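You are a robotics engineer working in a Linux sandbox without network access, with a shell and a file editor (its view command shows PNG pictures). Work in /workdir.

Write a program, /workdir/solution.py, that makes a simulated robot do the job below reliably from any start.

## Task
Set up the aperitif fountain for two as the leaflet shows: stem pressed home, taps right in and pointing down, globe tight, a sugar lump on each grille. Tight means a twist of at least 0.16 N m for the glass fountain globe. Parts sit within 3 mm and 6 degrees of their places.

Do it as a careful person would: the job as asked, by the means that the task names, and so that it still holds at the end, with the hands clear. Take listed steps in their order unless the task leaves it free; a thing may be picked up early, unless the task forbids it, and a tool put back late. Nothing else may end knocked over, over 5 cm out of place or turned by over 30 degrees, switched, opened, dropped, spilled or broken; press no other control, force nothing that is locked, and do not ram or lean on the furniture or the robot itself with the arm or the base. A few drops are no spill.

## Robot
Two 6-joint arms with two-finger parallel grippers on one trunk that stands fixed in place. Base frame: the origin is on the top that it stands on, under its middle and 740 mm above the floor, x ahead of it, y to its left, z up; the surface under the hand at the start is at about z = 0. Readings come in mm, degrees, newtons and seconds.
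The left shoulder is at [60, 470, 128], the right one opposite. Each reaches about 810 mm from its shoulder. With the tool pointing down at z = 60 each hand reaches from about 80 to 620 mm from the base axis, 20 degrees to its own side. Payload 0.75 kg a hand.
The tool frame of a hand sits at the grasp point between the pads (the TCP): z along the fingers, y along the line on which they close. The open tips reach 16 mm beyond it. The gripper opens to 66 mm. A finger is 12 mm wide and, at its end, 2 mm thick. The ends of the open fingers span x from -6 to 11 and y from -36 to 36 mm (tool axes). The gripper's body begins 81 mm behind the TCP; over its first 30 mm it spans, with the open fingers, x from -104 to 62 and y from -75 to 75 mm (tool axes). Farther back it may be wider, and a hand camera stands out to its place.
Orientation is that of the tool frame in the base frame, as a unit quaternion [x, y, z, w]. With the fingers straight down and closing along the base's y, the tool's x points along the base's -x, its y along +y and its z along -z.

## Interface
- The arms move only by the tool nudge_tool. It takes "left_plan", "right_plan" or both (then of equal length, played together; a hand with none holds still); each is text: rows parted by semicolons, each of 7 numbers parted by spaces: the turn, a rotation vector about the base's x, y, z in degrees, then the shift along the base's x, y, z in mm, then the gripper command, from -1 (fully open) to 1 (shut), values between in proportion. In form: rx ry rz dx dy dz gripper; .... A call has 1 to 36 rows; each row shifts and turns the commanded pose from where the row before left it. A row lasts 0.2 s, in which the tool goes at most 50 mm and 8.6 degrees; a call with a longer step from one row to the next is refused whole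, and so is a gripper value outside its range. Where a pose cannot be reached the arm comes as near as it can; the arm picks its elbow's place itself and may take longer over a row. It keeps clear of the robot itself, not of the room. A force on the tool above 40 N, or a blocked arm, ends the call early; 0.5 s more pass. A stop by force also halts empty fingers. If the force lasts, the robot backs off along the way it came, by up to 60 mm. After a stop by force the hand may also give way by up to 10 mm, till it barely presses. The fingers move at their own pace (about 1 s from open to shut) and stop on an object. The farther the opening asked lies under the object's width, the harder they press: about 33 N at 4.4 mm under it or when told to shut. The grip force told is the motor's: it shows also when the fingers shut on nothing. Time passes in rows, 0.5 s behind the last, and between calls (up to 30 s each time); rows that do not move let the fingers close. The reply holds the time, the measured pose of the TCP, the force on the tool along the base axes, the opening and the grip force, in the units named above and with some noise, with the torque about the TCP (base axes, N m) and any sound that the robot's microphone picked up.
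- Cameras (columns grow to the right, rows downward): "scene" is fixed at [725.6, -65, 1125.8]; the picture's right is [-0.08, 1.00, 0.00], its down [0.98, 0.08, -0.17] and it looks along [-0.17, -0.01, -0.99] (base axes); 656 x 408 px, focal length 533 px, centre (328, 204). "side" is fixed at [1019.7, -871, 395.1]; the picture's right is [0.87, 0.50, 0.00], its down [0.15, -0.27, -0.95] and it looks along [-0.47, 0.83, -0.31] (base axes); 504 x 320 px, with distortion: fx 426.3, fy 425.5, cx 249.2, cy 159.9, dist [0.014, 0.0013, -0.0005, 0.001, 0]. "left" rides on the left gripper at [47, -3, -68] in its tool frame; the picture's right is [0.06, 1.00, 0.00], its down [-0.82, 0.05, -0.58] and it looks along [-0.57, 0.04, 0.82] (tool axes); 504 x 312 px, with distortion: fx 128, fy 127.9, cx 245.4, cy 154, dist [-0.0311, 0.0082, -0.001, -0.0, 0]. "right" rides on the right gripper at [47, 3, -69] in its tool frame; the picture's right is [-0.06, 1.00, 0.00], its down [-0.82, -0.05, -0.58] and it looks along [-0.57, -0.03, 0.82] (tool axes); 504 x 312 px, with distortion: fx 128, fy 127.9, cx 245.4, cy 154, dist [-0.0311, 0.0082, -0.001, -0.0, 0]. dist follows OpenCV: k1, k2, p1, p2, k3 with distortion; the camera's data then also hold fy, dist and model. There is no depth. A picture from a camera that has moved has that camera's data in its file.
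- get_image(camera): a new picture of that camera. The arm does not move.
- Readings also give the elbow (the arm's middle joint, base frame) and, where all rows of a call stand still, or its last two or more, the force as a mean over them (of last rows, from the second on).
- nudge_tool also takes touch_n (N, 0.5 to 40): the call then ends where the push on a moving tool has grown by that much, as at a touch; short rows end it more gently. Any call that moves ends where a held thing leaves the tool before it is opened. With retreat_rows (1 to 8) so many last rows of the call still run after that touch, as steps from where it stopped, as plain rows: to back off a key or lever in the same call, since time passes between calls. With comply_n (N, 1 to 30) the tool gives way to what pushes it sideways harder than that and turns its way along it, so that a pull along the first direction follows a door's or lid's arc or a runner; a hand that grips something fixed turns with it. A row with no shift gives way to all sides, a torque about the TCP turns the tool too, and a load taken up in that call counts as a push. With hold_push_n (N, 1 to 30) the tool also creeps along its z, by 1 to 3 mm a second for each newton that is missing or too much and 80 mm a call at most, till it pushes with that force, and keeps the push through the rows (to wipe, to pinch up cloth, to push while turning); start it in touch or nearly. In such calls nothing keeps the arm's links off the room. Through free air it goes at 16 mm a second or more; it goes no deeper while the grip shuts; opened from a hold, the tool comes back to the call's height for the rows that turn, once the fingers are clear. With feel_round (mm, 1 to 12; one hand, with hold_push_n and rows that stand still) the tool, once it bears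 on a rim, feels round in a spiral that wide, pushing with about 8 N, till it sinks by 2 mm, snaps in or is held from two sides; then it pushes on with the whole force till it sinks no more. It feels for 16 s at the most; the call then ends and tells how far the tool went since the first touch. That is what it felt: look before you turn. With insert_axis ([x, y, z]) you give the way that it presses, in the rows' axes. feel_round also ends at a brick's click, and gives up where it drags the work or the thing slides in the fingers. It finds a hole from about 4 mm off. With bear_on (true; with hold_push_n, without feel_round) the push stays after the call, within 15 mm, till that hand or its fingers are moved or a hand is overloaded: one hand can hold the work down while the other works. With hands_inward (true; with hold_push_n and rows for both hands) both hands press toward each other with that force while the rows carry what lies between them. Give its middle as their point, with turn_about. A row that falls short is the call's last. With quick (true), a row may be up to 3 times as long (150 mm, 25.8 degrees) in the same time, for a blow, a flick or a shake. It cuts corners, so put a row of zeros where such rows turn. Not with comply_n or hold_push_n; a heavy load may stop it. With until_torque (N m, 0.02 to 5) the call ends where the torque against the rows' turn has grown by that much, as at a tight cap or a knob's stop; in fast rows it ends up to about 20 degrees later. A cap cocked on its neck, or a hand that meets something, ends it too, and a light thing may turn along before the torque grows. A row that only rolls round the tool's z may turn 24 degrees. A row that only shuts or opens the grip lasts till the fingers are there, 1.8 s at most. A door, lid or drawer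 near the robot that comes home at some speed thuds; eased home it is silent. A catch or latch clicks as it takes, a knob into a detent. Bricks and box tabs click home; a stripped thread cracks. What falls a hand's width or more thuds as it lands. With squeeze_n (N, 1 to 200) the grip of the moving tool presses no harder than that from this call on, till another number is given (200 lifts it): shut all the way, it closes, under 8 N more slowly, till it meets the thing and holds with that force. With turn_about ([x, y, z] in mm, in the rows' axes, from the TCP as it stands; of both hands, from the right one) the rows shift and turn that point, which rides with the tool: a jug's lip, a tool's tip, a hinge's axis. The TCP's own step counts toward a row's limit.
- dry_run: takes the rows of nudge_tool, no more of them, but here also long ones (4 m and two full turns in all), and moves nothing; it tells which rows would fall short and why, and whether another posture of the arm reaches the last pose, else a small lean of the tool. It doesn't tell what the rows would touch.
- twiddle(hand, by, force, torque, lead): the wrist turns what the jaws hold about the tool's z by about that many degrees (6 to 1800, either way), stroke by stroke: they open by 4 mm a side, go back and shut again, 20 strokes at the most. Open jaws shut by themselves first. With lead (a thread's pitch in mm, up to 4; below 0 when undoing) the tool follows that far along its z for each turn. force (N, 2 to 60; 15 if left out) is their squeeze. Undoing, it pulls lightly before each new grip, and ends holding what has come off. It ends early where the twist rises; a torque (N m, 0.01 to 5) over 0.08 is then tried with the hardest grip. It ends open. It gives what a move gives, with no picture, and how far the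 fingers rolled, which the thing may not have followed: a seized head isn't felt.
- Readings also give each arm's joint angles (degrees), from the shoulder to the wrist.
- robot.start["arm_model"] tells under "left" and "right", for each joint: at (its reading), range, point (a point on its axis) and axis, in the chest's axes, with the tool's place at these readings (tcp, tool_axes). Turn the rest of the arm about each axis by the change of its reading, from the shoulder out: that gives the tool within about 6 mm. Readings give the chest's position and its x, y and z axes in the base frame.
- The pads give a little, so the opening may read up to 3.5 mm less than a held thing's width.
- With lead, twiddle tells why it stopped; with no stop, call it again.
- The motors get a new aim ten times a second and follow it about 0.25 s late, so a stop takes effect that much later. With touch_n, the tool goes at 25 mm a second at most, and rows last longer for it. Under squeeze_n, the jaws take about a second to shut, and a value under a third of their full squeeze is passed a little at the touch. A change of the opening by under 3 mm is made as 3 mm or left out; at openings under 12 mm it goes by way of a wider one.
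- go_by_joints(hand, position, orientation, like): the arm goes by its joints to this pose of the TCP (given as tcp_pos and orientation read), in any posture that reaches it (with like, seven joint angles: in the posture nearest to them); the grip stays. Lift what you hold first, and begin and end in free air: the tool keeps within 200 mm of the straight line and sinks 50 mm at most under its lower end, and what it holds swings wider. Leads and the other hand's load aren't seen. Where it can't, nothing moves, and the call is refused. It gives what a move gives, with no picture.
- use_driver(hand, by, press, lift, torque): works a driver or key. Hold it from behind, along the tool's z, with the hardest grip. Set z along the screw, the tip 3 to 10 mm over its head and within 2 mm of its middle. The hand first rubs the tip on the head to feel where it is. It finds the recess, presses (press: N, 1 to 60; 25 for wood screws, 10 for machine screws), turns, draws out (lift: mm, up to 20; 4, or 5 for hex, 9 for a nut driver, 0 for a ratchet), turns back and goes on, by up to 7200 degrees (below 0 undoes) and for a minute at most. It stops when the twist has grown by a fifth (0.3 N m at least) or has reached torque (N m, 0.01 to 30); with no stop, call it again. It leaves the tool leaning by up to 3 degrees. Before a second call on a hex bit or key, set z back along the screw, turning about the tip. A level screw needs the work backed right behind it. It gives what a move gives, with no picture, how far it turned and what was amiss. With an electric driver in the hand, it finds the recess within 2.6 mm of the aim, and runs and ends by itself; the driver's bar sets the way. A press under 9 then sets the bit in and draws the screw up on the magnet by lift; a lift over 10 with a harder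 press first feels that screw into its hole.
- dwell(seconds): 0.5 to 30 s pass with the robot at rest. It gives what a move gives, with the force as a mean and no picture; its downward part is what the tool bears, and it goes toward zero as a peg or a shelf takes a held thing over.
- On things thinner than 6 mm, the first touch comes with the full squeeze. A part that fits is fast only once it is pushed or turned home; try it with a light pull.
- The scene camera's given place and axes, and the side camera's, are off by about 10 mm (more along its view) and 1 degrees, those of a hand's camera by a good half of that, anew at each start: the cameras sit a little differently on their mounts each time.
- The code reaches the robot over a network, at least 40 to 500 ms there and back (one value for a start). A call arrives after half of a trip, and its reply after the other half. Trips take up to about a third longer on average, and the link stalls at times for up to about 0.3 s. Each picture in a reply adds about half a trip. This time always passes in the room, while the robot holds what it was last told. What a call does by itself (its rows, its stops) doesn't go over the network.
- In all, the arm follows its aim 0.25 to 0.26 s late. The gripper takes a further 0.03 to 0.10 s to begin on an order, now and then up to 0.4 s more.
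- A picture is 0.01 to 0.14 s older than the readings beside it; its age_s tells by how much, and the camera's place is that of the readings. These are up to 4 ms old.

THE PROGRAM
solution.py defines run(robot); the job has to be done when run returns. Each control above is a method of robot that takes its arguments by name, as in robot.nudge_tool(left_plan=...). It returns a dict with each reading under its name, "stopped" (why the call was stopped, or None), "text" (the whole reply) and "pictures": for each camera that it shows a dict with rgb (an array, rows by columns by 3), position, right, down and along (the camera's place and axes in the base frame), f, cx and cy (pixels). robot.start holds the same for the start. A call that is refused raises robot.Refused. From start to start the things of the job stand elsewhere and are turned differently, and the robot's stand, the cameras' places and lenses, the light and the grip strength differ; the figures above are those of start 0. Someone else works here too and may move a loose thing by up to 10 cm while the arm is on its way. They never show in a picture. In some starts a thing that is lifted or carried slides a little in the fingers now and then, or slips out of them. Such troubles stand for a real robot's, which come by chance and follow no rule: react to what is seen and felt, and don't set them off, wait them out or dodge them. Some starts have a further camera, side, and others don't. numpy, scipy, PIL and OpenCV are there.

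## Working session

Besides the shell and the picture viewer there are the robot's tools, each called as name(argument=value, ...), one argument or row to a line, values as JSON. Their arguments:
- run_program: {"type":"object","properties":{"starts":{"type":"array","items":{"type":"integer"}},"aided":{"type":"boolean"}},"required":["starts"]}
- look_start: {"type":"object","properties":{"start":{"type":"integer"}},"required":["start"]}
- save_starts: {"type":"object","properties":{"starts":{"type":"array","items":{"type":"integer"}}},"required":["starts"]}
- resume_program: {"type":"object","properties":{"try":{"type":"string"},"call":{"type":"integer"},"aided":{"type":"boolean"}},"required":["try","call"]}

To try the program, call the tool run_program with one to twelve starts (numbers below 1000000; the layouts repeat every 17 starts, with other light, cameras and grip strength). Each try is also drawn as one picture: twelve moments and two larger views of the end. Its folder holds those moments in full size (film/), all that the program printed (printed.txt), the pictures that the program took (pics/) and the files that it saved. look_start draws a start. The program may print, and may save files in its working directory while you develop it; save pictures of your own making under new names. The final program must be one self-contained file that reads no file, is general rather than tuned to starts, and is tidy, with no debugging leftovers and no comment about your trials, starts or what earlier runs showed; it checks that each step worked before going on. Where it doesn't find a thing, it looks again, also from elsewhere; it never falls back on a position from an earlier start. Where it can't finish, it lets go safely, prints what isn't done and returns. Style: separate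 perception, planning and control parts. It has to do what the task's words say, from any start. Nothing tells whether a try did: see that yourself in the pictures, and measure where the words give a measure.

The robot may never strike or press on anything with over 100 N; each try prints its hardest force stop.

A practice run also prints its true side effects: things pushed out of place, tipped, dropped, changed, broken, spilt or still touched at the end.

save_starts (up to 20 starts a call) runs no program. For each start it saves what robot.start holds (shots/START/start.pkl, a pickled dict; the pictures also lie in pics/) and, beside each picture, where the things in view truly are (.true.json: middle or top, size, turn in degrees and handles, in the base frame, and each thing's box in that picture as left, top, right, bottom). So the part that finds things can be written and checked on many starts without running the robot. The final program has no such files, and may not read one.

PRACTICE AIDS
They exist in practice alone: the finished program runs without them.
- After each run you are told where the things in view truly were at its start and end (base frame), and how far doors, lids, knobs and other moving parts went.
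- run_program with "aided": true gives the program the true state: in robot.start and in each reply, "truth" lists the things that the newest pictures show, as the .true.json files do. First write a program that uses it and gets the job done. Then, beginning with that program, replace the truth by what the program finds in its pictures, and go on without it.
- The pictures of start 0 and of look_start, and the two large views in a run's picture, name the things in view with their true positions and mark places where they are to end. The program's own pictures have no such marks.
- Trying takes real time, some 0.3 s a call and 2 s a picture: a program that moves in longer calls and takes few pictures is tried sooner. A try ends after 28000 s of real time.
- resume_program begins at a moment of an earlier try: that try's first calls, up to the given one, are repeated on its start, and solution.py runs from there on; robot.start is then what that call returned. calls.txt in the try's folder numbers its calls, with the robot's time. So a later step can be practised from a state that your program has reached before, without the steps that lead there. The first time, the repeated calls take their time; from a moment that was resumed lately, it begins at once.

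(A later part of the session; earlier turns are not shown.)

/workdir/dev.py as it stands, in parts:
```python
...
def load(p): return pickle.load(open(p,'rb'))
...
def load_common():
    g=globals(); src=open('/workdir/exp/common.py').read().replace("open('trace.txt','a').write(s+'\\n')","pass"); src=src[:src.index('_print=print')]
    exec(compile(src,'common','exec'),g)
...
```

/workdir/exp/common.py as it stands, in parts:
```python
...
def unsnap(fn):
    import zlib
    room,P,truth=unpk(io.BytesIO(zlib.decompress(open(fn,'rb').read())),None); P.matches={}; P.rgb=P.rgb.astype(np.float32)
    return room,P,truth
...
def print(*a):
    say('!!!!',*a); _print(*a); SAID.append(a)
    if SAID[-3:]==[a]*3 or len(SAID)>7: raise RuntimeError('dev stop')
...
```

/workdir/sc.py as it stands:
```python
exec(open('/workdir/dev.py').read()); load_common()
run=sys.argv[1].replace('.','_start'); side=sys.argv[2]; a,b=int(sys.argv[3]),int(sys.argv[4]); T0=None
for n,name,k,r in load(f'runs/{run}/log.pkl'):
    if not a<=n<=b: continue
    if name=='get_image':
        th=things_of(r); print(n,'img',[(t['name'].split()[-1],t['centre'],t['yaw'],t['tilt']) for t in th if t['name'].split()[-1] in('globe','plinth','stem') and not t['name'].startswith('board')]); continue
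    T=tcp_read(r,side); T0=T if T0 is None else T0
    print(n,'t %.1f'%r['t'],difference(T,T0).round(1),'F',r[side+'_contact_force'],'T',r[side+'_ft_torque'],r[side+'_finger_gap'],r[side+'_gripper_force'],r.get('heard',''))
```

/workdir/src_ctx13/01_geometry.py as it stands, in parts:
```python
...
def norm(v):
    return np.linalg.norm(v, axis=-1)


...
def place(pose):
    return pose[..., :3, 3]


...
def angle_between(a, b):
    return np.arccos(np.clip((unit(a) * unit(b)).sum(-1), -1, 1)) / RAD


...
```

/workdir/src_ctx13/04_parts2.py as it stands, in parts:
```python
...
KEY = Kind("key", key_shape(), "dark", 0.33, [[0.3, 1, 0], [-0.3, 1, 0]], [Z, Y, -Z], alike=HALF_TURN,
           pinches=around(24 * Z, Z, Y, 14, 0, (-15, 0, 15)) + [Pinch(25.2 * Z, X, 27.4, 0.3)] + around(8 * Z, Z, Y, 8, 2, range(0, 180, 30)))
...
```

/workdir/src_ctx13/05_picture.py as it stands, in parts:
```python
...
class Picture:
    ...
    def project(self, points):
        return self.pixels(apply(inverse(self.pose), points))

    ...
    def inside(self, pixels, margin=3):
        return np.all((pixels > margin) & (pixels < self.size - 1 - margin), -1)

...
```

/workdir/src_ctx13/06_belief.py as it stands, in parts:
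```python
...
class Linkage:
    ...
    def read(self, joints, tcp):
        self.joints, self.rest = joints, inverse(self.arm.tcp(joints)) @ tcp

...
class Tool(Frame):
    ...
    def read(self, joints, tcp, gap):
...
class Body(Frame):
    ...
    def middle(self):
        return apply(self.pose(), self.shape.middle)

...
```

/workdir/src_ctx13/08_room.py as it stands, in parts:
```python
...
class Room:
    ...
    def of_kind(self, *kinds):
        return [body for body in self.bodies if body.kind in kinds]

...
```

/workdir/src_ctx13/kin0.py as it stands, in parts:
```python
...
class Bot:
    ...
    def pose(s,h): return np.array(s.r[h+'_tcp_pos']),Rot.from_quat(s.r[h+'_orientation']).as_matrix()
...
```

View /workdir/v/a.jpg

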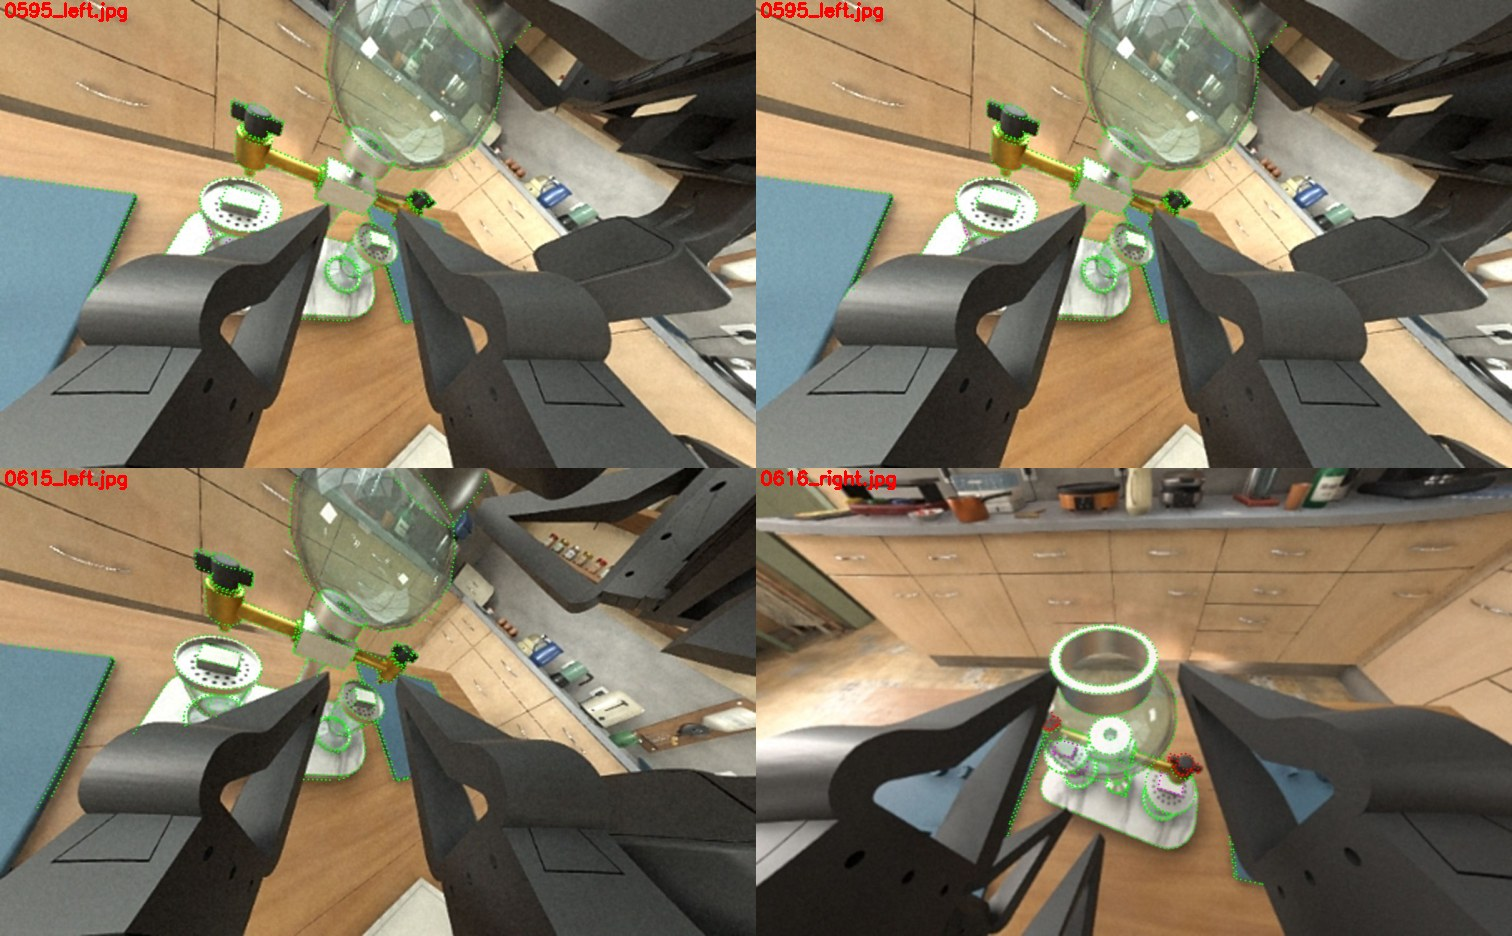

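```bash
cd /workdir && export OMP_NUM_THREADS=1; python3 sc.py 034.14 right 613 622; python3 - <<'E'
import pickle
L=pickle.load(open('/workdir/runs/034_start14/log.pkl','rb'))
for n,name,k,r in L:
    if n in (611,613,614): print(n,name,{a:(b if len(str(b))<900 else str(b)[:900]) for a,b in k.items()}); print(r['text'])
E
sed -n 1,84p src/09_space.py
```

```text
613 t 1179.8 [0. 0. 0. 0. 0. 0.] F [1.9, 5.7, 2.2] T [-0.04, 0.06, -0.05] 62.9 0.1 
614 t 1182.6 [-21.4 -12.7   6.7  -1.8  -1.2  -1.1] F [14.7, 7.0, -2.7] T [-0.03, -1.24, 0.28] 62.9 1.0 
615 img [('plinth', [508.0, 21.0, 19.0], -105.0, 0), ('stem', [508.0, 21.0, 104.0], 75.0, 0), ('globe', [511.0, 19.0, 236.0], 34.0, 3)]
616 img [('plinth', [508.0, 21.0, 19.0], -105.0, 0), ('stem', [508.0, 21.0, 104.0], 75.0, 0), ('globe', [511.0, 19.0, 236.0], 34.0, 3)]
617 t 1192.2 [-153.2 -498.6   10.1 -115.2  -10.   133.8] F [1.1, 1.3, 0.6] T [-0.04, -0.11, 0.01] 62.9 0.0 
618 t 1200.6 [-153.6 -498.9   10.1 -115.2   -9.8  133.7] F [1.0, 0.4, 0.1] T [-0.01, -0.05, -0.02] 62.9 0.1 
619 t 1202.2 [-153.7 -498.9   10.2 -115.2   -9.8  133.7] F [0.9, 0.8, -0.3] T [0.0, -0.03, 0.01] 62.9 0.1 
620 t 1207.4 [  18.9 -104.9  -35.7  -91.9  -96.9   89.5] F [-3.6, -1.1, -1.0] T [0.07, 0.03, 0.03] 62.9 0.1 
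621 img [('plinth', [508.0, 21.0, 19.0], -105.0, 0), ('stem', [508.0, 21.0, 104.0], 75.0, 0), ('globe', [509.0, 21.0, 234.0], 35.0, 0)]
622 img [('plinth', [508.0, 21.0, 19.0], -105.0, 0), ('stem', [508.0, 21.0, 104.0], 75.0, 0), ('globe', [509.0, 21.0, 234.0], 35.0, 0)]
611 nudge_tool {'right_plan': '0.6871 -0.3830 0.0993 -0.7827 -1.8890 7.2419 1.0000; 0.6859 -0.3829 0.1005 -0.8306 -1.9613 7.2117 1.0000'}
t: 1177.8
left_tcp_pos: [423.6, 28.7, 196.9]
left_orientation: [0.758, -0.06, 0.568, 0.315]
left_contact_force: [0.2, -0.1, 0.7]
left_ft_torque: [0.0, -0.01, -0.02]
left_finger_gap: 35.9
left_gripper_force: 0.1
left_joint angles: [59.0, 16.3, 0.0, 108.5, -131.9, 34.8, -13.7]
left_elbow: [133.0, 349.1, 399.1]
right_tcp_pos: [496.8, 27.5, 279.5]
right_orientation: [0.813, 0.031, 0.579, -0.057]
right_contact_force: [2.6, 6.6, 1.7]
right_ft_torque: [-0.02, 0.27, -0.06]
right_finger_gap: 53.8
right_gripper_force: 33.2
right_joint angles: [62.1, 38.8, 0.0, 47.5, -65.0, 58.0, -103.8]
right_elbow: [170.0, -263.0, 324.9]
right joints allow a turn about the tool's z of: [280.0, -70.0]
chest position: [-0.0, 0.1, 128.0]
chest axes: [[1.0, 0.0, 0.0], [0.0, 1.0, 0.0], [0.0, 0.0, 1.0]]
613 nudge_tool {'right_plan': '0.0000 -0.0000 0.0000 0.0000 0.0000 0.0000 -0.9030', 'squeeze_n': 200}
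t: 1179.8
left_tcp_pos: [423.6, 28.7, 197.0]
left_orientation: [0.758, -0.06, 0.568, 0.315]
left_contact_force: [0.1, 0.5, -0.4]
left_mean force: [0.23, 0.38, -0.01]
left_ft_torque: [0.02, 0.02, 0.01]
left_finger_gap: 35.9
left_gripper_force: 0.0
left_joint angles: [59.0, 16.3, 0.0, 108.5, -131.9, 34.8, -13.7]
left_elbow: [133.0, 349.1, 399.1]
right_tcp_pos: [497.2, 27.4, 278.6]
right_orientation: [0.811, 0.03, 0.582, -0.057]
right_contact_force: [1.9, 5.7, 2.2]
right_mean force: [2.29, 5.03, 1.57]
right_ft_torque: [-0.04, 0.06, -0.05]
right_finger_gap: 62.9
right_gripper_force: 0.1
right_joint angles: [62.1, 38.7, 0.0, 48.0, -65.7, 57.8, -103.0]
right_elbow: [169.0, -263.0, 325.2]
right joints allow a turn about the tool's z of: [270.0, -70.0]
chest position: [-0.0, 0.1, 128.0]
chest axes: [[1.0, 0.0, 0.0], [0.0, 1.0, 0.0], [0.0, 0.0, 1.0]]
614 nudge_tool {'right_plan': '0.9521 -0.9113 -0.2312 -3.4658 -3.6055 10.9260 -0.9030; -0.0004 0.0247 0.0038 -2.7738 -0.2724 0.7243 -0.9030; -0.0004 0.0292 0.0048 -3.4909 -0.3704 0.9061 -0.9030; -0.0005 0.0317 0.0043 -3.6413 -0.3554 0.9598 -0.9030; -0.0003 0.0300 0.0044 -3.6699 -0.3888 0.9623 -0.9030; -0.0004 0.0320 0.0040 -3.8078 -0.3786 1.0106 -0.9030; -0.0003 0.0309 0.0040 -3.8564 -0.4045 1.0220 -0.9030; -0.0003 0.0319 0.0037 -3.9671 -0.4056 1.0593 -0.9030; -0.0003 0.0319 0.0036 -4.0481 -0.4183 1.0843 -0.9030; -0.0002 0.0255 0.0027 -3.2962 -0.3449 0.8856 -0.9030; 0.0000 0.0120 0.0013 -1.6454 -0.1853 0.4400 -0.9030'}
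t: 1182.6
left_tcp_pos: [410.5, 17.6, 197.4]
left_orientation: [0.756, -0.076, 0.564, 0.322]
left_contact_force: [-11.8, -0.7, 2.4]
left_ft_torque: [-0.16, -0.19, -0.29]
left_finger_gap: 35.9
left_gripper_force: 0.2
left_joint angles: [60.7, 16.3, 0.0, 108.6, -132.5, 34.7, -13.9]
left_elbow: [129.1, 347.0, 399.0]
right_tcp_pos: [475.8, 14.7, 285.3]
right_orientation: [0.806, 0.032, 0.59, -0.038]
right_contact_force: [14.7, 7.0, -2.7]
right_ft_torque: [-0.03, -1.24, 0.28]
right_finger_gap: 62.9
right_gripper_force: 1.0
right_joint angles: [64.0, 33.9, 0.0, 55.8, -69.6, 59.7, -99.5]
right_elbow: [155.0, -275.0, 344.0]
right joints allow a turn about the tool's z of: [270.0, -70.0]
chest position: [-0.0, 0.1, 128.0]
chest axes: [[1.0, 0.0, 0.0], [0.0, 1.0, 0.0], [0.0, 0.0, 1.0]]


# ======================================================================================
# Planning
# ======================================================================================

class Space:
    """Where one arm is free to go, as the room is believed to be now. Joint angles are the true ones."""

    def __init__(self, room, side, ignored=(), alone=False):
        self.side, self.tool = side, room.tools[side]
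        self.arm = copy.copy(self.tool.parent.arm)
        self.arm.shoulder = apply(self.tool.parent.stand, self.arm.shoulder)
        self.joints = self.tool.parent.joints + self.tool.parent.offsets
        self.load = np.zeros((0, 5))
        self.obstacles = room.clutter + room.suspect
        for body in room.bodies:
            if body.parent is self.tool:
                self.carry(body.kind, body.local)
            elif body not in ignored and body.known:
                self.obstacles.append((body.shape, body.pose()))
        if not alone:
            self.obstacles.append(room.arm_as_balls(OTHER[side], gripper_balls(room.tools[OTHER[side]].gap)))

    def carry(self, kind, pose_in_tool):
        self.load = np.column_stack([apply(pose_in_tool, kind.balls[:, :3]), kind.balls[:, 3:]])

    def postures(self, poses):
        """The joint angles for tool poses, well away from limits and singularities; else NaN."""
        joints = self.arm.solve(poses)[0]
        good = np.all((joints > self.arm.limits[:, 0] + 9) & (joints < self.arm.limits[:, 1] - 9), -1)
        return np.where((good & (joints[..., 2] > 31) & (joints[..., 4] > 17))[..., None], joints, np.nan)

    @staticmethod
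    def strain(joints):
        """A cost that grows toward a stretched elbow, a straight wrist and the ends of the rolls."""
        def under(value, comfortable, span):
            return np.square(np.maximum(comfortable - value, 0) / span)

        rolls = under(-np.abs(joints[..., 3]), -110, 50) + under(-np.abs(joints[..., 5]), -140, 30)
        return np.nan_to_num(under(joints[..., 2], 58, 20) + under(joints[..., 4], 38, 16) + rolls, nan=np.inf)

    def slack(self, joints, gap, loaded=False, most=40.0):
        """How much room the arm has beyond its margins, in each of many postures."""
        flat = np.reshape(joints, (-1, 6))
        result, reached = np.full(len(flat), -np.inf), np.flatnonzero(~np.isnan(flat[:, 0]))
        at_tool = np.vstack([gripper_balls(gap), self.load]) if loaded else gripper_balls(gap)
        for chunk in np.array_split(reached, 1 + len(reached) // 400) if len(reached) else ():
            centres, radii, margins = arm_balls(self.arm, flat[chunk], at_tool)
            keep_off = np.broadcast_to(radii + margins, centres.shape[:-1])
            off_its_base = norm((centres - self.arm.shoulder)[..., :2]) - np.where(np.arange(len(radii))[::-1] < len(at_tool), 90, -np.inf)
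            free = np.minimum(np.minimum(centres[..., 2], off_its_base) - keep_off, most)
            for shape, pose in self.obstacles:
                near = norm(centres - apply(pose, shape.middle)) - shape.radius - keep_off < free
                if near.any():
                    room = shape.clearance(apply(inverse(pose), centres[near])) - keep_off[near]
                    free[near] = np.minimum(free[near], room)
            result[chunk] = free.min(1)
        return result.reshape(np.shape(joints)[:-1])

    def swept(self, poses):
        """The room that the arm takes up in some tool poses, as an obstacle."""
        joints = self.postures(poses)
        centres, radii, margins = arm_balls(self.arm, joints[~np.isnan(joints[:, 0])], gripper_balls(Tool.OPEN))
        return Balls(centres.reshape(-1, 3), np.tile(radii + margins, len(centres))), np.eye(4)

    def _passable(self, starts, ends, gap, wanted):
        """Whether straight joint moves keep clear; wanted gives the slack needed for each TCP place."""
        count = int(np.clip(np.abs(ends - starts).max() / 2.5, 4, 45))
        path = starts + np.linspace(0, 1, count + 1)[1:, None, None] * (ends - starts)
        return np.all(self.slack(path, gap, True, 25) >= wanted(place(self.arm.tcp(path))), 0)

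    def route(self, goal, gap):
        """Postures, straight between which the arm and its load get to the goal; None if there are none."""
        ends = np.array([self.joints, goal])
        places, slacks = place(self.arm.tcp(ends)), self.slack(ends, gap, True) - 2
        random = np.random.default_rng(0)
        for comfort, growth in ((22, 0.25), (9, 0.1)):
            def wanted(tcp):
                return np.minimum(comfort, (slacks + growth * norm(tcp[..., None, :] - places)).min(-1))

            if self._passable(ends[:1], ends[1:], gap, wanted)[0]:
                return [goal]
            for spread in (0.4, 1, 1.6):
```

```bash
cd /workdir && export OMP_NUM_THREADS=1; cat src/03_shape.py; grep -n "look 89[0-9]\|look 900" runs/034_start14/trace.txt | cut -c1-250; python3 zz.py key 30 034.8:657 034.8:663 034.8:952 034.8:957 034.14:893 034.14:896 034.14:898 034.14:900
```

```text
SPOKES = unit([p for p in itertools.product((-1, 0, 1), repeat=3) if any(p)])     # directions all round


def along(a, b, step):
    """Points spread evenly between a and b, without the ends."""
    count = sample_count(norm(np.subtract(b, a)), step)
    return np.add(a, np.outer((np.arange(count) + 0.5) / count, np.subtract(b, a)))


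def sample_count(length, step):
    return max(1, int(round(length / step)))


def rectangle(length, width):
    return np.array([[1, 1], [-1, 1], [-1, -1], [1, -1]]) * [length / 2, width / 2]


def circle(radius, count):
    angles = (np.arange(count) + 0.5) * 2 * np.pi / count
    return radius * np.stack([np.cos(angles), np.sin(angles), np.zeros(count)], 1)


class Shape:
    """A rigid body as sharp edges and turned surfaces (to see it) and convex solids (to touch it)."""

    FACETS = 12

    def __init__(self, step, shade=0, glassy=False, bevels=SPOKES):
        self.step = step
        self.bevels = bevels                # normals of further planes that touch the solids, for an exacter clearance
        self.shade = shade                  # -1: darker than what lies behind it, 1: brighter
        self.glassy = glassy                # seen by its green tint alone
        self.rims = np.zeros((0, 4, 3))     # point, tangent and the normals of both faces
        self.limbs = np.zeros((0, 3, 3))    # centre, axis and (radius, normal outward, normal along)
        self.planes = np.zeros((0, self.FACETS + 2, 4))
        self.opaque = np.zeros(0, bool)
        self.corners = []

    def edge(self, a, b, normal_a, normal_b, at=np.eye(4)):
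        rows = [[p, unit(np.subtract(b, a)), unit(normal_a), unit(normal_b)] for p in along(a, b, self.step)]
        return self._add_rims(np.array(rows), at)

    def solid(self, corners, at=np.eye(4), opaque=True):
        """Adds the convex hull of some corners."""
        corners = apply(at, corners)
        planes = ConvexHull(corners).equations
        planes = planes[np.unique(planes.round(3), axis=0, return_index=True)[1]]
        width = max(len(planes), self.planes.shape[1])
        self.planes = np.concatenate([self.planes[:, np.arange(width) % self.planes.shape[1]],
                                      planes[None, np.arange(width) % len(planes)]])
        self.opaque = np.append(self.opaque, opaque)
        self.corners.append(corners)
        return self

    def prism(self, outline, low, high, at=np.eye(4)):
        """Adds an upright prism over a convex outline that runs anticlockwise."""
        ring = np.column_stack([outline, np.zeros(len(outline))])
        following = np.roll(ring, -1, 0)
        walls = unit(np.cross(following - ring, Z))
        for a, b, wall, before in zip(ring, following, walls, np.roll(walls, 1, 0)):
            self.edge(a + low * Z, b + low * Z, wall, -Z, at).edge(a + high * Z, b + high * Z, wall, Z, at)
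            if angle_between(wall, before) > 40:
                self.edge(a + low * Z, a + high * Z, wall, before, at)
        return self.solid(np.vstack([ring + low * Z, ring + high * Z]), at)

    def box(self, length, width, low, high, at=np.eye(4)):
        return self.prism(rectangle(length, width), low, high, at)

    def mouth(self, outline, at):
        """Adds the rim of a hole in a face; at is the hole's middle with z out of the face."""
        ring = np.column_stack([np.asarray(outline)[:, :2], np.zeros(len(outline))])
        for a, b in zip(ring, np.roll(ring, -1, 0)):
            self.edge(a, b, Z, Z, at)
        return self

    def turned(self, profile, at=np.eye(4), opaque=True):
        """Adds a body of revolution about z; the profile of (radius, z) runs up its outside."""
        for a, b in zip(profile, profile[1:]):
            if b[1] > a[1]:
                self.solid(np.vstack([circle(r, self.FACETS) + Z * z for r, z in (a, b)]), at, opaque)
        return self if self.glassy else self.surface(profile, at)

    def wall(self, inner, outer, low, high, opaque):
        """Adds a round wall about z, without its looks."""
        spokes = circle(1, self.FACETS) * 1.02
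        for pair in zip(spokes, np.roll(spokes, 1, 0)):
            self.solid([spoke * r + Z * z for spoke in pair for r in (inner, outer) for z in (low, high)], opaque=opaque)
        return self

    def surface(self, profile, at=np.eye(4)):
        """Adds the looks alone of a body of revolution."""
        runs = np.diff(profile, axis=0)
        normals = unit(np.stack([runs[:, 1], -runs[:, 0]], 1))
        for (radius, z), a, b in zip(profile[1:], normals, normals[1:]):
            out = circle(1, max(10, sample_count(2 * np.pi * radius, self.step)))
            faces = [out * n[0] + Z * n[1] for n in (a, b)]
            self._add_rims(np.stack([out * radius + Z * z, np.cross(Z, out), *faces], 1), at)
        for a, b, normal in zip(profile, profile[1:], normals):
            if normal[0] > 0.01:
                rows = [[apply(at, Z * z), at[:3, 2], [radius, *normal]] for radius, z in along(a, b, self.step)]
                self.limbs = np.concatenate([self.limbs, rows])
        return self

    def _add_rims(self, rows, at):
        rows = rows @ at[:3, :3].T
        rows[:, 0] += place(at)
        self.rims = np.concatenate([self.rims, rows])
        return self

    def finish(self):
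        corners = np.vstack(self.corners)
        self.middle = (corners.min(0) + corners.max(0)) / 2
        self.radius = norm(corners - self.middle).max()
        self.hull = corners[ConvexHull(corners).vertices]
        bevels = [np.column_stack([self.bevels, -(solid @ self.bevels.T).max(0)]) for solid in self.corners]
        self.bounds = np.concatenate([self.planes, bevels], 1).swapaxes(0, 1).astype(np.float32)
        return self

    def clearance(self, points):
        """How far points in the shape's own axes lie outside it; never too much."""
        flat = np.vstack([points.reshape(-1, 3).T, np.ones(points.size // 3)]).astype(np.float32)
        heights = self.bounds[0] @ flat
        for planes in self.bounds[1:]:
            np.maximum(heights, planes @ flat, heights)
        return heights.min(0).reshape(points.shape[:-1])

    def hides(self, eye, points, slack=0.35):
        """Which points, in the shape's own axes, it hides from the eye."""
        planes = self.planes[self.opaque]
        if not len(planes) or not len(points):
            return np.zeros(len(points), bool)
        start = planes[..., :3] @ eye + planes[..., 3] + slack
        rate = ((points - eye) @ planes[..., :3].reshape(-1, 3).T).reshape(-1, *start.shape)
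        crossing = -start / np.where(np.abs(rate) < 1e-9, 1e-9, rate)
        enter = np.where(rate <= -1e-9, crossing, 0).max(2)
        leave = np.where(rate > -1e-9, crossing, 1).min(2)
        return (enter < leave).any(1)

    def outline(self, eye):
        """The edges seen from an eye in the shape's own axes: points, tangents, outward directions.

        The outward direction is zero for an edge that is not on a contour; blunt and glassy edges show only there.
        """
        point, tangent, face_a, face_b = np.moveaxis(self.rims, 1, 0)
        view = unit(eye - point)
        facing = np.stack([(face_a * view).sum(1), (face_b * view).sum(1)])
        outward = np.where(facing.min(0)[:, None] < 0.05, face_a + face_b, 0)
        blunt = (1e-6 < norm(face_a - face_b)) & (norm(face_a - face_b) < 0.55)
        shown = np.where(blunt | self.glassy, facing[0] * facing[1] < 0, facing.max(0) > 0.05)
        rows = [np.stack([point, tangent, outward], 1)[shown]]
        centre, axis, (radius, across, lengthwise) = self.limbs[:, 0], self.limbs[:, 1], self.limbs[:, 2].T[..., None]
        height = ((eye - centre) * axis).sum(1, keepdims=True)
        radial = eye - centre - axis * height
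        cosine = (radius - lengthwise * height / across) / np.maximum(norm(radial), 1e-6)[:, None]
        sine = np.sqrt(np.maximum(1 - cosine ** 2, 0))
        for side in (1, -1):
            out = unit(radial) * cosine + np.cross(axis, unit(radial)) * side * sine
            limb = [centre + out * radius, axis * across - out * lengthwise, out * across + axis * lengthwise]
            rows.append(np.stack(limb, 1)[np.abs(cosine[:, 0]) < 0.97])
        rows = np.concatenate(rows)
        return np.moveaxis(rows[~self.hides(eye, rows[:, 0])], 1, 0)
854:  look 893 left board:0.68 plinth:0.65 grille:0.66 grille:0.70 stem:0.55 globe:0.63 tap:0.44 tap:0.64 glass:0.52 glass:0.47 lump:0.90 lump:0.74 key:0.50 key:0.47 (1.0s)
857:  look 896 right board:0.72 plinth:0.56 grille:0.50 grille:0.67 stem:0.54 globe:0.41 tap:0.61 tap:0.52 glass:0.51 glass:0.44 lump:0.73 key:0.46 key:0.45 (0.9s)
858:  look 897 left board:0.64 board:0.71 plinth:0.60 stem:0.53 globe:0.56 tap:0.49 tap:0.60 glass:0.61 glass:0.48 (1.1s)
859:  look 898 right board:0.76 plinth:0.56 grille:0.54 grille:0.69 stem:0.55 globe:0.42 tap:0.58 tap:0.55 glass:0.60 glass:0.53 lump:0.72 key:0.45 key:0.34 (0.9s)
861:  look 900 left board:0.67 board:0.75 plinth:0.66 grille:0.57 grille:0.63 stem:0.49 globe:0.60 tap:0.66 tap:0.57 glass:0.22 glass:0.37 lump:0.79 key:0.52 key:0.41 (1.0s)
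```

View /workdir/v/a.jpg

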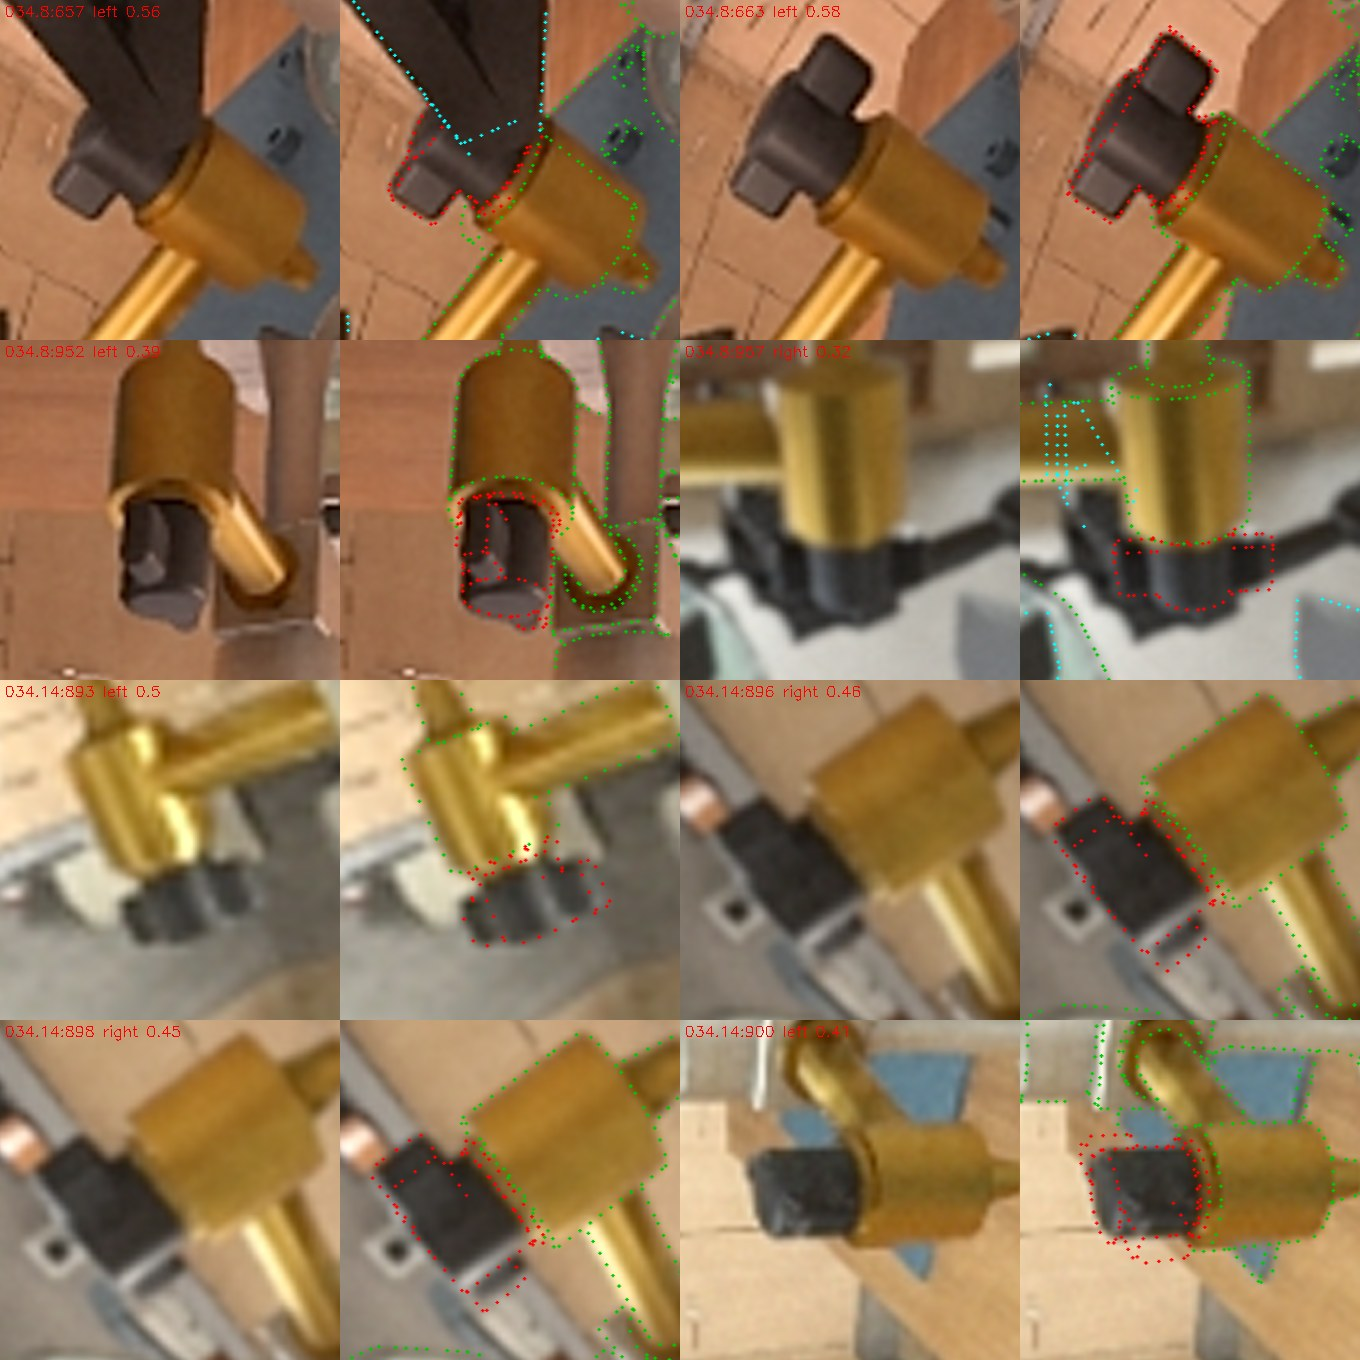

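```bash
cd /workdir && export OMP_NUM_THREADS=1; cat src/04_parts.py src/07_search.py src/07_search2.py; cat dev.py | head -60; ls runs | tail -20
```

```text
def finger_shape(side):
    """One finger, with the origin on the tool's axis moved out by half of the opening."""
    def p(x, y, z):
        return np.array([x, side * y, z])

    shape, inner = Shape(1.0, shade=-1), -side * Y
    shape.edge(p(-2.4, 0, 16), p(-27.8, 7, -55), inner, -X)
    shape.edge(p(7.4, 2.1, 16), p(18.4, 25.7, -38), X, Z - inner)
    shape.edge(p(-2.4, 0, 16), p(7.4, 0, 16), inner, Z)
    shape.edge(p(-19.5, 7.7, -65), p(-19.5, 7.7, -78), inner, -X)
    shape.edge(p(0.7, 1.9, -3.3), p(-18.3, 7.3, -55.4), inner, inner)
    shape.edge(p(15.9, 7.3, -55.4), p(-18.3, 7.3, -55.4), inner, inner)
    spokes = np.array([[np.cos(a), 0, np.sin(a)] for a in np.linspace(-60, 20, 12) * RAD])
    bulge = p(16.1, 26.7, -49) + 10.27 * spokes
    for a, b, spoke in zip(bulge, bulge[1:], spokes):
        shape.edge(a, b, spoke, -inner)
    blade = [p(-2.4, 0, 16), p(7.4, 0, 16), p(-2.4, 2.1, 16), p(7.4, 2.1, 16),
             p(17.5, 5.4, -38), p(18.4, 25.7, -38), p(-27.8, 7, -55), p(-24, 26.7, -55), p(16, 7, -55)]
    root = [p(x, y, z) for y in (7.7, 26.7) for x, z in ((22, -41), (26.4, -49), (20, -81), (-19.5, -81), (-19.5, -50))]
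    return shape.solid(blade).solid(root).finish()


FINGERS = {side: finger_shape(side) for side in (1, -1)}

EYE, GAZE = np.array([47, 0, -68]), unit([-0.57, 0, 0.82])    # about where the camera sits and looks, in tool axes

# Balls that cover the arm's links, the gripper and one finger (y from the pad outward): x, y, z, radius, margin.
UPPER_ARM_BALLS = np.array([[0, y, z, 30, 11] for y in (-26, 26) for z in np.linspace(90, 306, 7)])
FOREARM_BALLS = np.array([[0, 0, z, 34, 15] for z in np.linspace(45, 261, 7)])
GRIPPER_BALLS = np.array([
    *([0, y, -92, 20, 7] for y in (-62, -37, -12, 12, 37, 62)),
    *([x, y, z, 17, 6] for x, z in ((-97, -113), (-79, -121)) for y in (-10, 10)),
    [-50, 0, -112, 22, 7], [52, 0, -76, 14, 6], [35, 0, -88, 11, 6],
    [0, 0, -125, 32, 8], [0, 0, -160, 30, 8], [0, 0, -200, 36, 10]], float)
FINGER_BALLS = np.array([
    [-0.4, 1.2, 14, 2, 0.8], [5.4, 1.2, 14, 2, 0.8], [-1, 2, 10, 3, 0.8], [5, 2, 10, 3, 0.8],
    [-2, 3.2, 5, 4, 0.8], [5.5, 3.2, 5, 4, 0.8], [-4, 5.8, -3, 5.2, 1], [6, 5.8, -3, 5.2, 1],
    [-6, 9.5, -15, 7.5, 1.5], [6.5, 9.5, -15, 7.5, 1.5], [-9, 13.5, -30, 10, 2], [7, 13.5, -30, 10, 2],
    [-16, 17, -49, 12, 3], [0, 17, -49, 12, 3], [15, 17, -49, 12, 3], [-9, 17, -69, 13, 3], [9, 17, -69, 13, 3]])


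def gripper_balls(gap):
    fingers = [(FINGER_BALLS + [0, gap / 2, 0, 0, 0]) * [1, side, 1, 1, 1] for side in (1, -1)]
    return np.vstack([GRIPPER_BALLS, *fingers])


def arm_balls(arm, joints, at_tool):
    """Centres, radii and margins of balls that cover an arm, and of those given in its tool's axes."""
    links = arm.links(joints)
    groups = ((links[1], UPPER_ARM_BALLS), (links[2], FOREARM_BALLS), (links[-1], at_tool))
    return np.concatenate([apply(link, balls[:, :3]) for link, balls in groups], -2), *np.vstack([b for _, b in groups])[:, 3:].T


class Balls:
    """Balls in the room, which can be in the way like a shape."""

    def __init__(self, centres, radii):
        self.centres, self.radii = centres, radii
        self.middle = centres.mean(0)
        self.radius = (norm(centres - self.middle) + radii).max()

    @property
    def corners(self):
        return self.centres[:, None] + self.radii[:, None, None] * SPOKES

    def clearance(self, points):
        return (cdist(points, self.centres) - self.radii).min(1)

    def hides(self, eye, points, slack=0.0):
        rays, centres = points - eye, self.centres - eye
        reach, lengths = rays @ centres.T, (rays * rays).sum(1)[:, None]
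        share = np.clip(reach / lengths, 0, 1)
        return ((centres * centres).sum(1) - 2 * share * reach + share ** 2 * lengths < (self.radii - slack) ** 2).any(1)


def leaning(angle):
    return turn(Y, angle)[:3, 2]


class Kind:
    """A kind of thing: its shape and colour, how it can lie, where it can be pinched, and its symmetry."""

    def __init__(self, name, shape, colour, least_match=0.45, rests=(Z,), ups=(), pinches=(), alike=(np.eye(4),)):
        self.name, self.shape, self.colour, self.least_match = name, shape.finish(), colour, least_match
        self.rests = rests          # its own directions that point up when it lies firmly on the table
        self.ups = (*rests, *ups)   # and those that do when it is found lying about
        self.pinches = pinches      # middle, closing axis, width and cost
        self.alike = np.array(alike)
        self.leanings = []          # directions all round, one for all that are alike
        for up in (turn(Z, bearing)[:3, :3] @ leaning(tilt) for tilt in range(0, 181, 20) for bearing in range(0, 360, 15)):
            if all(angle_between(self.alike[:, :3, :3] @ up, other).min() > (19 if len(alike) > 4 else 27) for other in self.leanings):
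                self.leanings.append(up)
        points = shape.rims[:, 0]
        chosen = [points[0]]
        while len(chosen) < 40 and cdist(points, chosen).min(1).max() > 7:
            chosen.append(points[cdist(points, chosen).min(1).argmax()])
        self.balls = np.array([[*point, 3, 0] for point in chosen])


def rounded(length, width, radii):
    """A rectangle with round corners of one radius at +x and another at -x."""
    outline = []
    for quarter, corner in enumerate(rectangle(2, 2)):
        radius, angles = radii[int(corner[0] < 0)], (quarter + np.linspace(0, 1, 7)) * np.pi / 2
        outline.extend(corner * [length / 2 - radius, width / 2 - radius] + radius * np.stack([np.cos(angles), np.sin(angles)], 1))
    return np.array(outline)


def lying_poses(kind, step, ups=None):
    """Ways in which a thing can lie with its middle over the origin, on the plane z = 0."""
    poses = []
    for up in ups or kind.ups:
        upright = inverse(frame(np.zeros(3), up, X if abs(unit(up)[0]) < 0.7 else Z)) @ shift(-kind.shape.middle)
        upright = shift(-Z * apply(upright, kind.shape.hull)[:, 2].min()) @ upright
        same = angle_between(kind.alike[:, :3, :3] @ up, up) < 1
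        poses.extend(turn(Z, np.arange(0, 360 / same.sum(), step if same.sum() < 5 else 360)) @ upright)
    return poses


def fitness(edges, pixels, spread):
    """How well edges at those pixels agree with the picture's edges and with what stands out in it."""
    picture, rim = edges.picture, edges.contours
    inner, outer = (sample(picture.standout, pixels[..., rim, :] + s * edges.normals[rim]) for s in (-1.5, 2))
    return edges.layer.respond(pixels, edges.normals, spread).mean(-1) + (inner - outer).sum(-1) / max(rim.sum(), 1)


# How far a fit may stray from its first pose.
FREE, FIRM, STILL = np.array([[6, 6, 5, 14, 14, 14], [6, 6, 1, 0.6, 0.6, 14], [0.2] * 6])


def polish(kind, pose, views, spread=FREE):
    """Fits a pose to the edges in several views: pairs of a picture and what may hide things in it.

    Gives the pose, the share of edges that match, and a score to compare fits by.
    """
    middle, first = shift(kind.shape.middle), pose
    prior = np.diag(spread ** -2)
    for reach, width in ((6, 3), (4, 2), (3, 1.2), (2, 0.8)):
        seen = [Edges(picture, kind.shape, pose, blockers) for picture, blockers in views]
        seen = [edges.search(reach) for edges in seen if edges.count > 5]
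        for _ in range(2):
            information, pull, steps = prior, -prior @ difference(pose @ middle, first @ middle), twists(pose @ middle)
            for more, further in (edges.information(pose, width) for edges in seen):
                information, pull = information + steps.T @ more @ steps, pull + steps.T @ further
            pose = nudged(pose @ middle, np.linalg.solve(information, pull)) @ inverse(middle)
    if not seen:
        return pose, 0, 0
    shares = unit([min(edges.count, 80) for edges in seen]) ** 2
    match = shares @ [edges.match(pose) for edges in seen]
    score = shares @ [fitness(edges, edges.picture.project(apply(pose, edges.local)), 0) for edges in seen]
    return pose, match, match + score / 2


def best_fit(kind, poses, shifts, views, count=8, spread=FREE):
    """The best fit of a thing that is near one of some poses, shifted by one of some shifts."""
    guesses = []
    for pose in poses:
        scores = np.zeros(len(shifts))
        for picture, blockers in views:
            edges = Edges(picture, kind.shape, pose, blockers, spacing=3)
            if edges.count > 5:
                scores += fitness(edges, picture.project(apply(pose, edges.local) + shifts[:, None]), 1)
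        guesses.append((scores.max(), shift(shifts[scores.argmax()]) @ pose))
    chosen = []
    for _, pose in sorted(guesses, key=lambda guess: -guess[0]):
        if len(chosen) < count and all(distance(pose @ kind.alike, other)[1].min() > 20 for other in chosen):
            chosen.append(pose)
    return max((polish(kind, pose, views, spread) for pose in chosen), key=lambda fit: fit[2])


def fit_lying(kind, spot, views, reach, tumbled=False):
    """The best fit of a thing near a spot: lying firmly on it, unless a leaning or raised pose is clearly better."""
    def fit(ups, heights, count, spread):
        poses = shift(spot) @ lying_poses(kind, 8 if kind.shape.radius > 60 else 15, ups)
        steps = np.arange(-reach, reach + 1, 3)
        return best_fit(kind, poses, np.array(list(itertools.product(steps, steps, heights))), views, count, spread)

    firm, free = fit(kind.rests, [0], 4, FIRM), fit(kind.ups, [0, 4, 9], 8, FREE)
    best = firm if firm[2] > free[2] - 0.04 else free
    if tumbled and best[1] < kind.least_match + 0.15:
        anyhow = fit(kind.leanings, [0, 6], 12, FREE)
        best = best if best[2] > anyhow[2] - 0.06 else anyhow
    return best


def tinge(kind, pose, views):
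    """How much of a thing's own colour there is just inside its contour."""
    hues = []
    for picture, blockers in views:
        edges = Edges(picture, kind.shape, pose, blockers)
        hues.extend(sample(picture.hues[kind.colour], edges.pixels - 2 * edges.normals)[edges.contours] if edges.count else [])
    return np.mean(hues or 0)


def slid(pose, toward, pinch, roll):
    """A pose moved toward another as far as the pads allow, whose pose is pinch: by sliding, turning, and rolling."""
    slip = difference(inverse(pinch) @ toward @ inverse(pose) @ pinch, np.eye(4))
    rolling = np.concatenate([np.zeros(3), (inverse(pinch) @ pose)[:3, :3] @ roll])
    return pinch @ nudged(np.eye(4), slip * [1, 0, 1, 0, 1, 0] + rolling * (rolling @ slip)) @ inverse(pinch) @ pose


def fit_held(part, pinch, roll, views):
    """The best fit of a thing that may have slid, turned and rolled between the pads, whose pose is pinch."""
    steps, rolls = np.arange(-10, 10.1, 1.25), np.arange(-16, 17, 8) if roll.any() else [0]
    rolled = turn_about(place(pinch), part.pose()[:3, :3] @ roll, rolls) @ part.pose()
    poses = (turn_about(place(pinch), pinch[:3, 1], np.arange(-66, 67, 6))[:, None] @ rolled).reshape(-1, 4, 4)
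    return best_fit(part.kind, poses, np.array(list(itertools.product(steps, [0], steps))) @ pinch[:3, :3].T, views, 4)


CELL = 3.0
GRID = np.stack(np.meshgrid(np.arange(-90, 810, CELL), np.arange(-720, 720, CELL), 0, indexing="ij"), -1)[:, :, 0]


def from_above(picture, image, height):
    """An image in a picture's pixels as seen from straight above, at some height; zero out of view."""
    pixels = picture.project(GRID + height * Z)
    return sample(image.astype(np.float32), pixels) * picture.inside(pixels, 1)


def stencil(shape, pose, line):
    """A filter that responds to a shape's outline as seen along a line, and not to what is round it."""
    halo = 2 + int(shape.radius / 40)
    half = int(shape.radius * norm(line / line[2]) / CELL) + halo + 2
    inside = np.zeros((2 * half + 1,) * 2, np.uint8)
    for corners in shape.corners:
        points = (corners - shape.middle) @ pose[:3, :3].T
        cells = (points - points[:, 2:] * line / line[2])[:, 1::-1] / CELL + half
        cv2.fillConvexPoly(inside, cv2.convexHull((cells * 16).round().astype(np.int32)), 1, shift=4)
    ring = cv2.dilate(inside, disc(halo + 1)) - cv2.dilate(inside, disc(1))
    return (inside / inside.sum() - ring / ring.sum()).astype(np.float32) / 2


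def likely_poses(kind, picture, evidence, allowed, poses=None, line=-Z):
    """The few places where a thing's outline best fits evidence from -1 to 1, as scores and poses."""
    poses = poses or lying_poses(kind, min(20, 700 / kind.shape.radius))
    heights = [round(apply(pose, kind.shape.middle)[2]) + 4 for pose in poses]
    charts = {height: from_above(picture, evidence, height) for height in set(heights)}
    best, which = np.zeros(allowed.shape, np.float32), np.zeros(allowed.shape, int)
    for i, (pose, height) in enumerate(zip(poses, heights)):
        scores = cv2.filter2D(charts[height], -1, stencil(kind.shape, pose, line), borderType=cv2.BORDER_CONSTANT)
        which[scores > best] = i
        best = np.maximum(best, scores)
    best *= allowed
    found = []
    while len(found) < 4 and best.max() > 0.1:
        cell = np.unravel_index(best.argmax(), best.shape)
        found.append((best[cell], shift(GRID[cell]) @ poses[which[cell]]))
        best[norm(GRID - GRID[cell]) < kind.shape.radius + 8] = 0
    return found
import glob,pickle,sys,time,json,os
for _f in sorted(glob.glob('/workdir/src/[0-9][0-9]_*.py')): exec(compile(open(_f).read(),_f,'exec'))
np.set_printoptions(precision=2,suppress=True,linewidth=200)
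def load(p): return pickle.load(open(p,'rb'))
def start_of(s): return load(f'/workdir/shots/{s}/start.pkl')
def sheet(tiles,cols,fn='/workdir/v/a.jpg'):
    tiles=list(tiles)
    while len(tiles)%cols: tiles.append(tiles[0]*0)
    cv2.imwrite(fn,np.vstack([np.hstack(tiles[i:i+cols]) for i in range(0,len(tiles),cols)]),[1,88])
def zoom(P,uv,half,size,marks=(),gamma=0.85,label=''):
    size=np.broadcast_to(size,2); k=size[0]/(2*half); M=np.array([[k,0,size[0]/2-uv[0]*k],[0,k,size[1]/2-uv[1]*k]])
    im=cv2.warpAffine(P.rgb[...,::-1],M,tuple(int(s) for s in size),flags=cv2.INTER_CUBIC)
    im=np.ascontiguousarray((255*(np.clip(im,0,255)/255.)**gamma).astype(np.uint8))
    for pts,col in marks:
        for p in np.asarray(pts).reshape(-1,2)@M[:,:2].T+M[:,2]:
            if np.all(np.abs(p)<5000): cv2.circle(im,(int(p[0]*16),int(p[1]*16)),18,col,-1,cv2.LINE_AA,4)
    cv2.putText(im,str(label),(4,16),0,0.5,(0,0,255),1)
    return im
def tcp_read(r,h):
    T=shift(r[h+'_tcp_pos']); T[:3,:3]=Rotation.from_quat(r[h+'_orientation']).as_matrix(); return T
def load_common():
    g=globals(); src=open('/workdir/exp/common.py').read().replace("open('trace.txt','a').write(s+'\\n')","pass"); src=src[:src.index('_print=print')]
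    exec(compile(src,'common','exec'),g)
def snaps(run): return sorted(glob.glob(f'/workdir/runs/{run}/st/*.z'))
def snap(run,n): return unsnap(max(f for f in snaps(run) if int(f.split('/')[-1][:4])<=n))
028_start2
028_start5
028_start7
029_start5
030_start0
030_start1
030_start3
030_start4
030_start6
030_start9
031_start9
032_start10
032_start11
032_start13
032_start8
033_start10
034_start13
034_start14
034_start15
034_start8
```

```bash
cd /workdir && export OMP_NUM_THREADS=1; cat > k1.py <<'E'
exec(open('/workdir/dev.py').read()); load_common()
import re
out=[]
for d in sorted(glob.glob('runs/0[23]*_start*')):
    if not os.path.exists(d+'/st') or d<'runs/026': continue
    tr=open(d+'/trace.txt').read() if os.path.exists(d+'/trace.txt') else ''
    ns={int(m.group(1)) for m in re.finditer(r'look (\d+) (?:left|right) .*key:',tr)}
    for f in sorted(glob.glob(d+'/st/*.z')):
        n=int(os.path.basename(f)[:4])
        if n not in ns: continue
        try: room,P,T=unsnap(f)
        except Exception as e: continue
        if not T: continue
        P.pose=room.cameras[P.camera].pose()
        for i,k in enumerate(room.of_kind(KEY)):
            if not k.known or k.parent in room.tools.values(): continue
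            line=k.middle()-place(P.pose)
            if norm(line)>190 or not P.inside(P.project(k.middle()),15): continue
            c=[t for t in T if t['name'].endswith('key') and norm(t['centre']-k.middle())<22 and t['tilt']<5]
            if c: out.append((f,i,float(norm(line)),float(angle_between(line,-Z)),k.middle()[2]>100))
pickle.dump(out,open('keyviews.pkl','wb'))
a=np.array([o[2:] for o in out]); print(len(a))
for seated in (0,1):
    print(seated,np.histogram(a[a[:,2]==seated,1],[0,15,30,45,60,75,90,180])[0])
E
time python3 k1.py
```

```text
665
0 [13 41 51 53 35  7  0]
1 [ 19  24  24 190 151  38  19]
real	0m7.742s
user	0m7.081s
sys	0m0.264s
```

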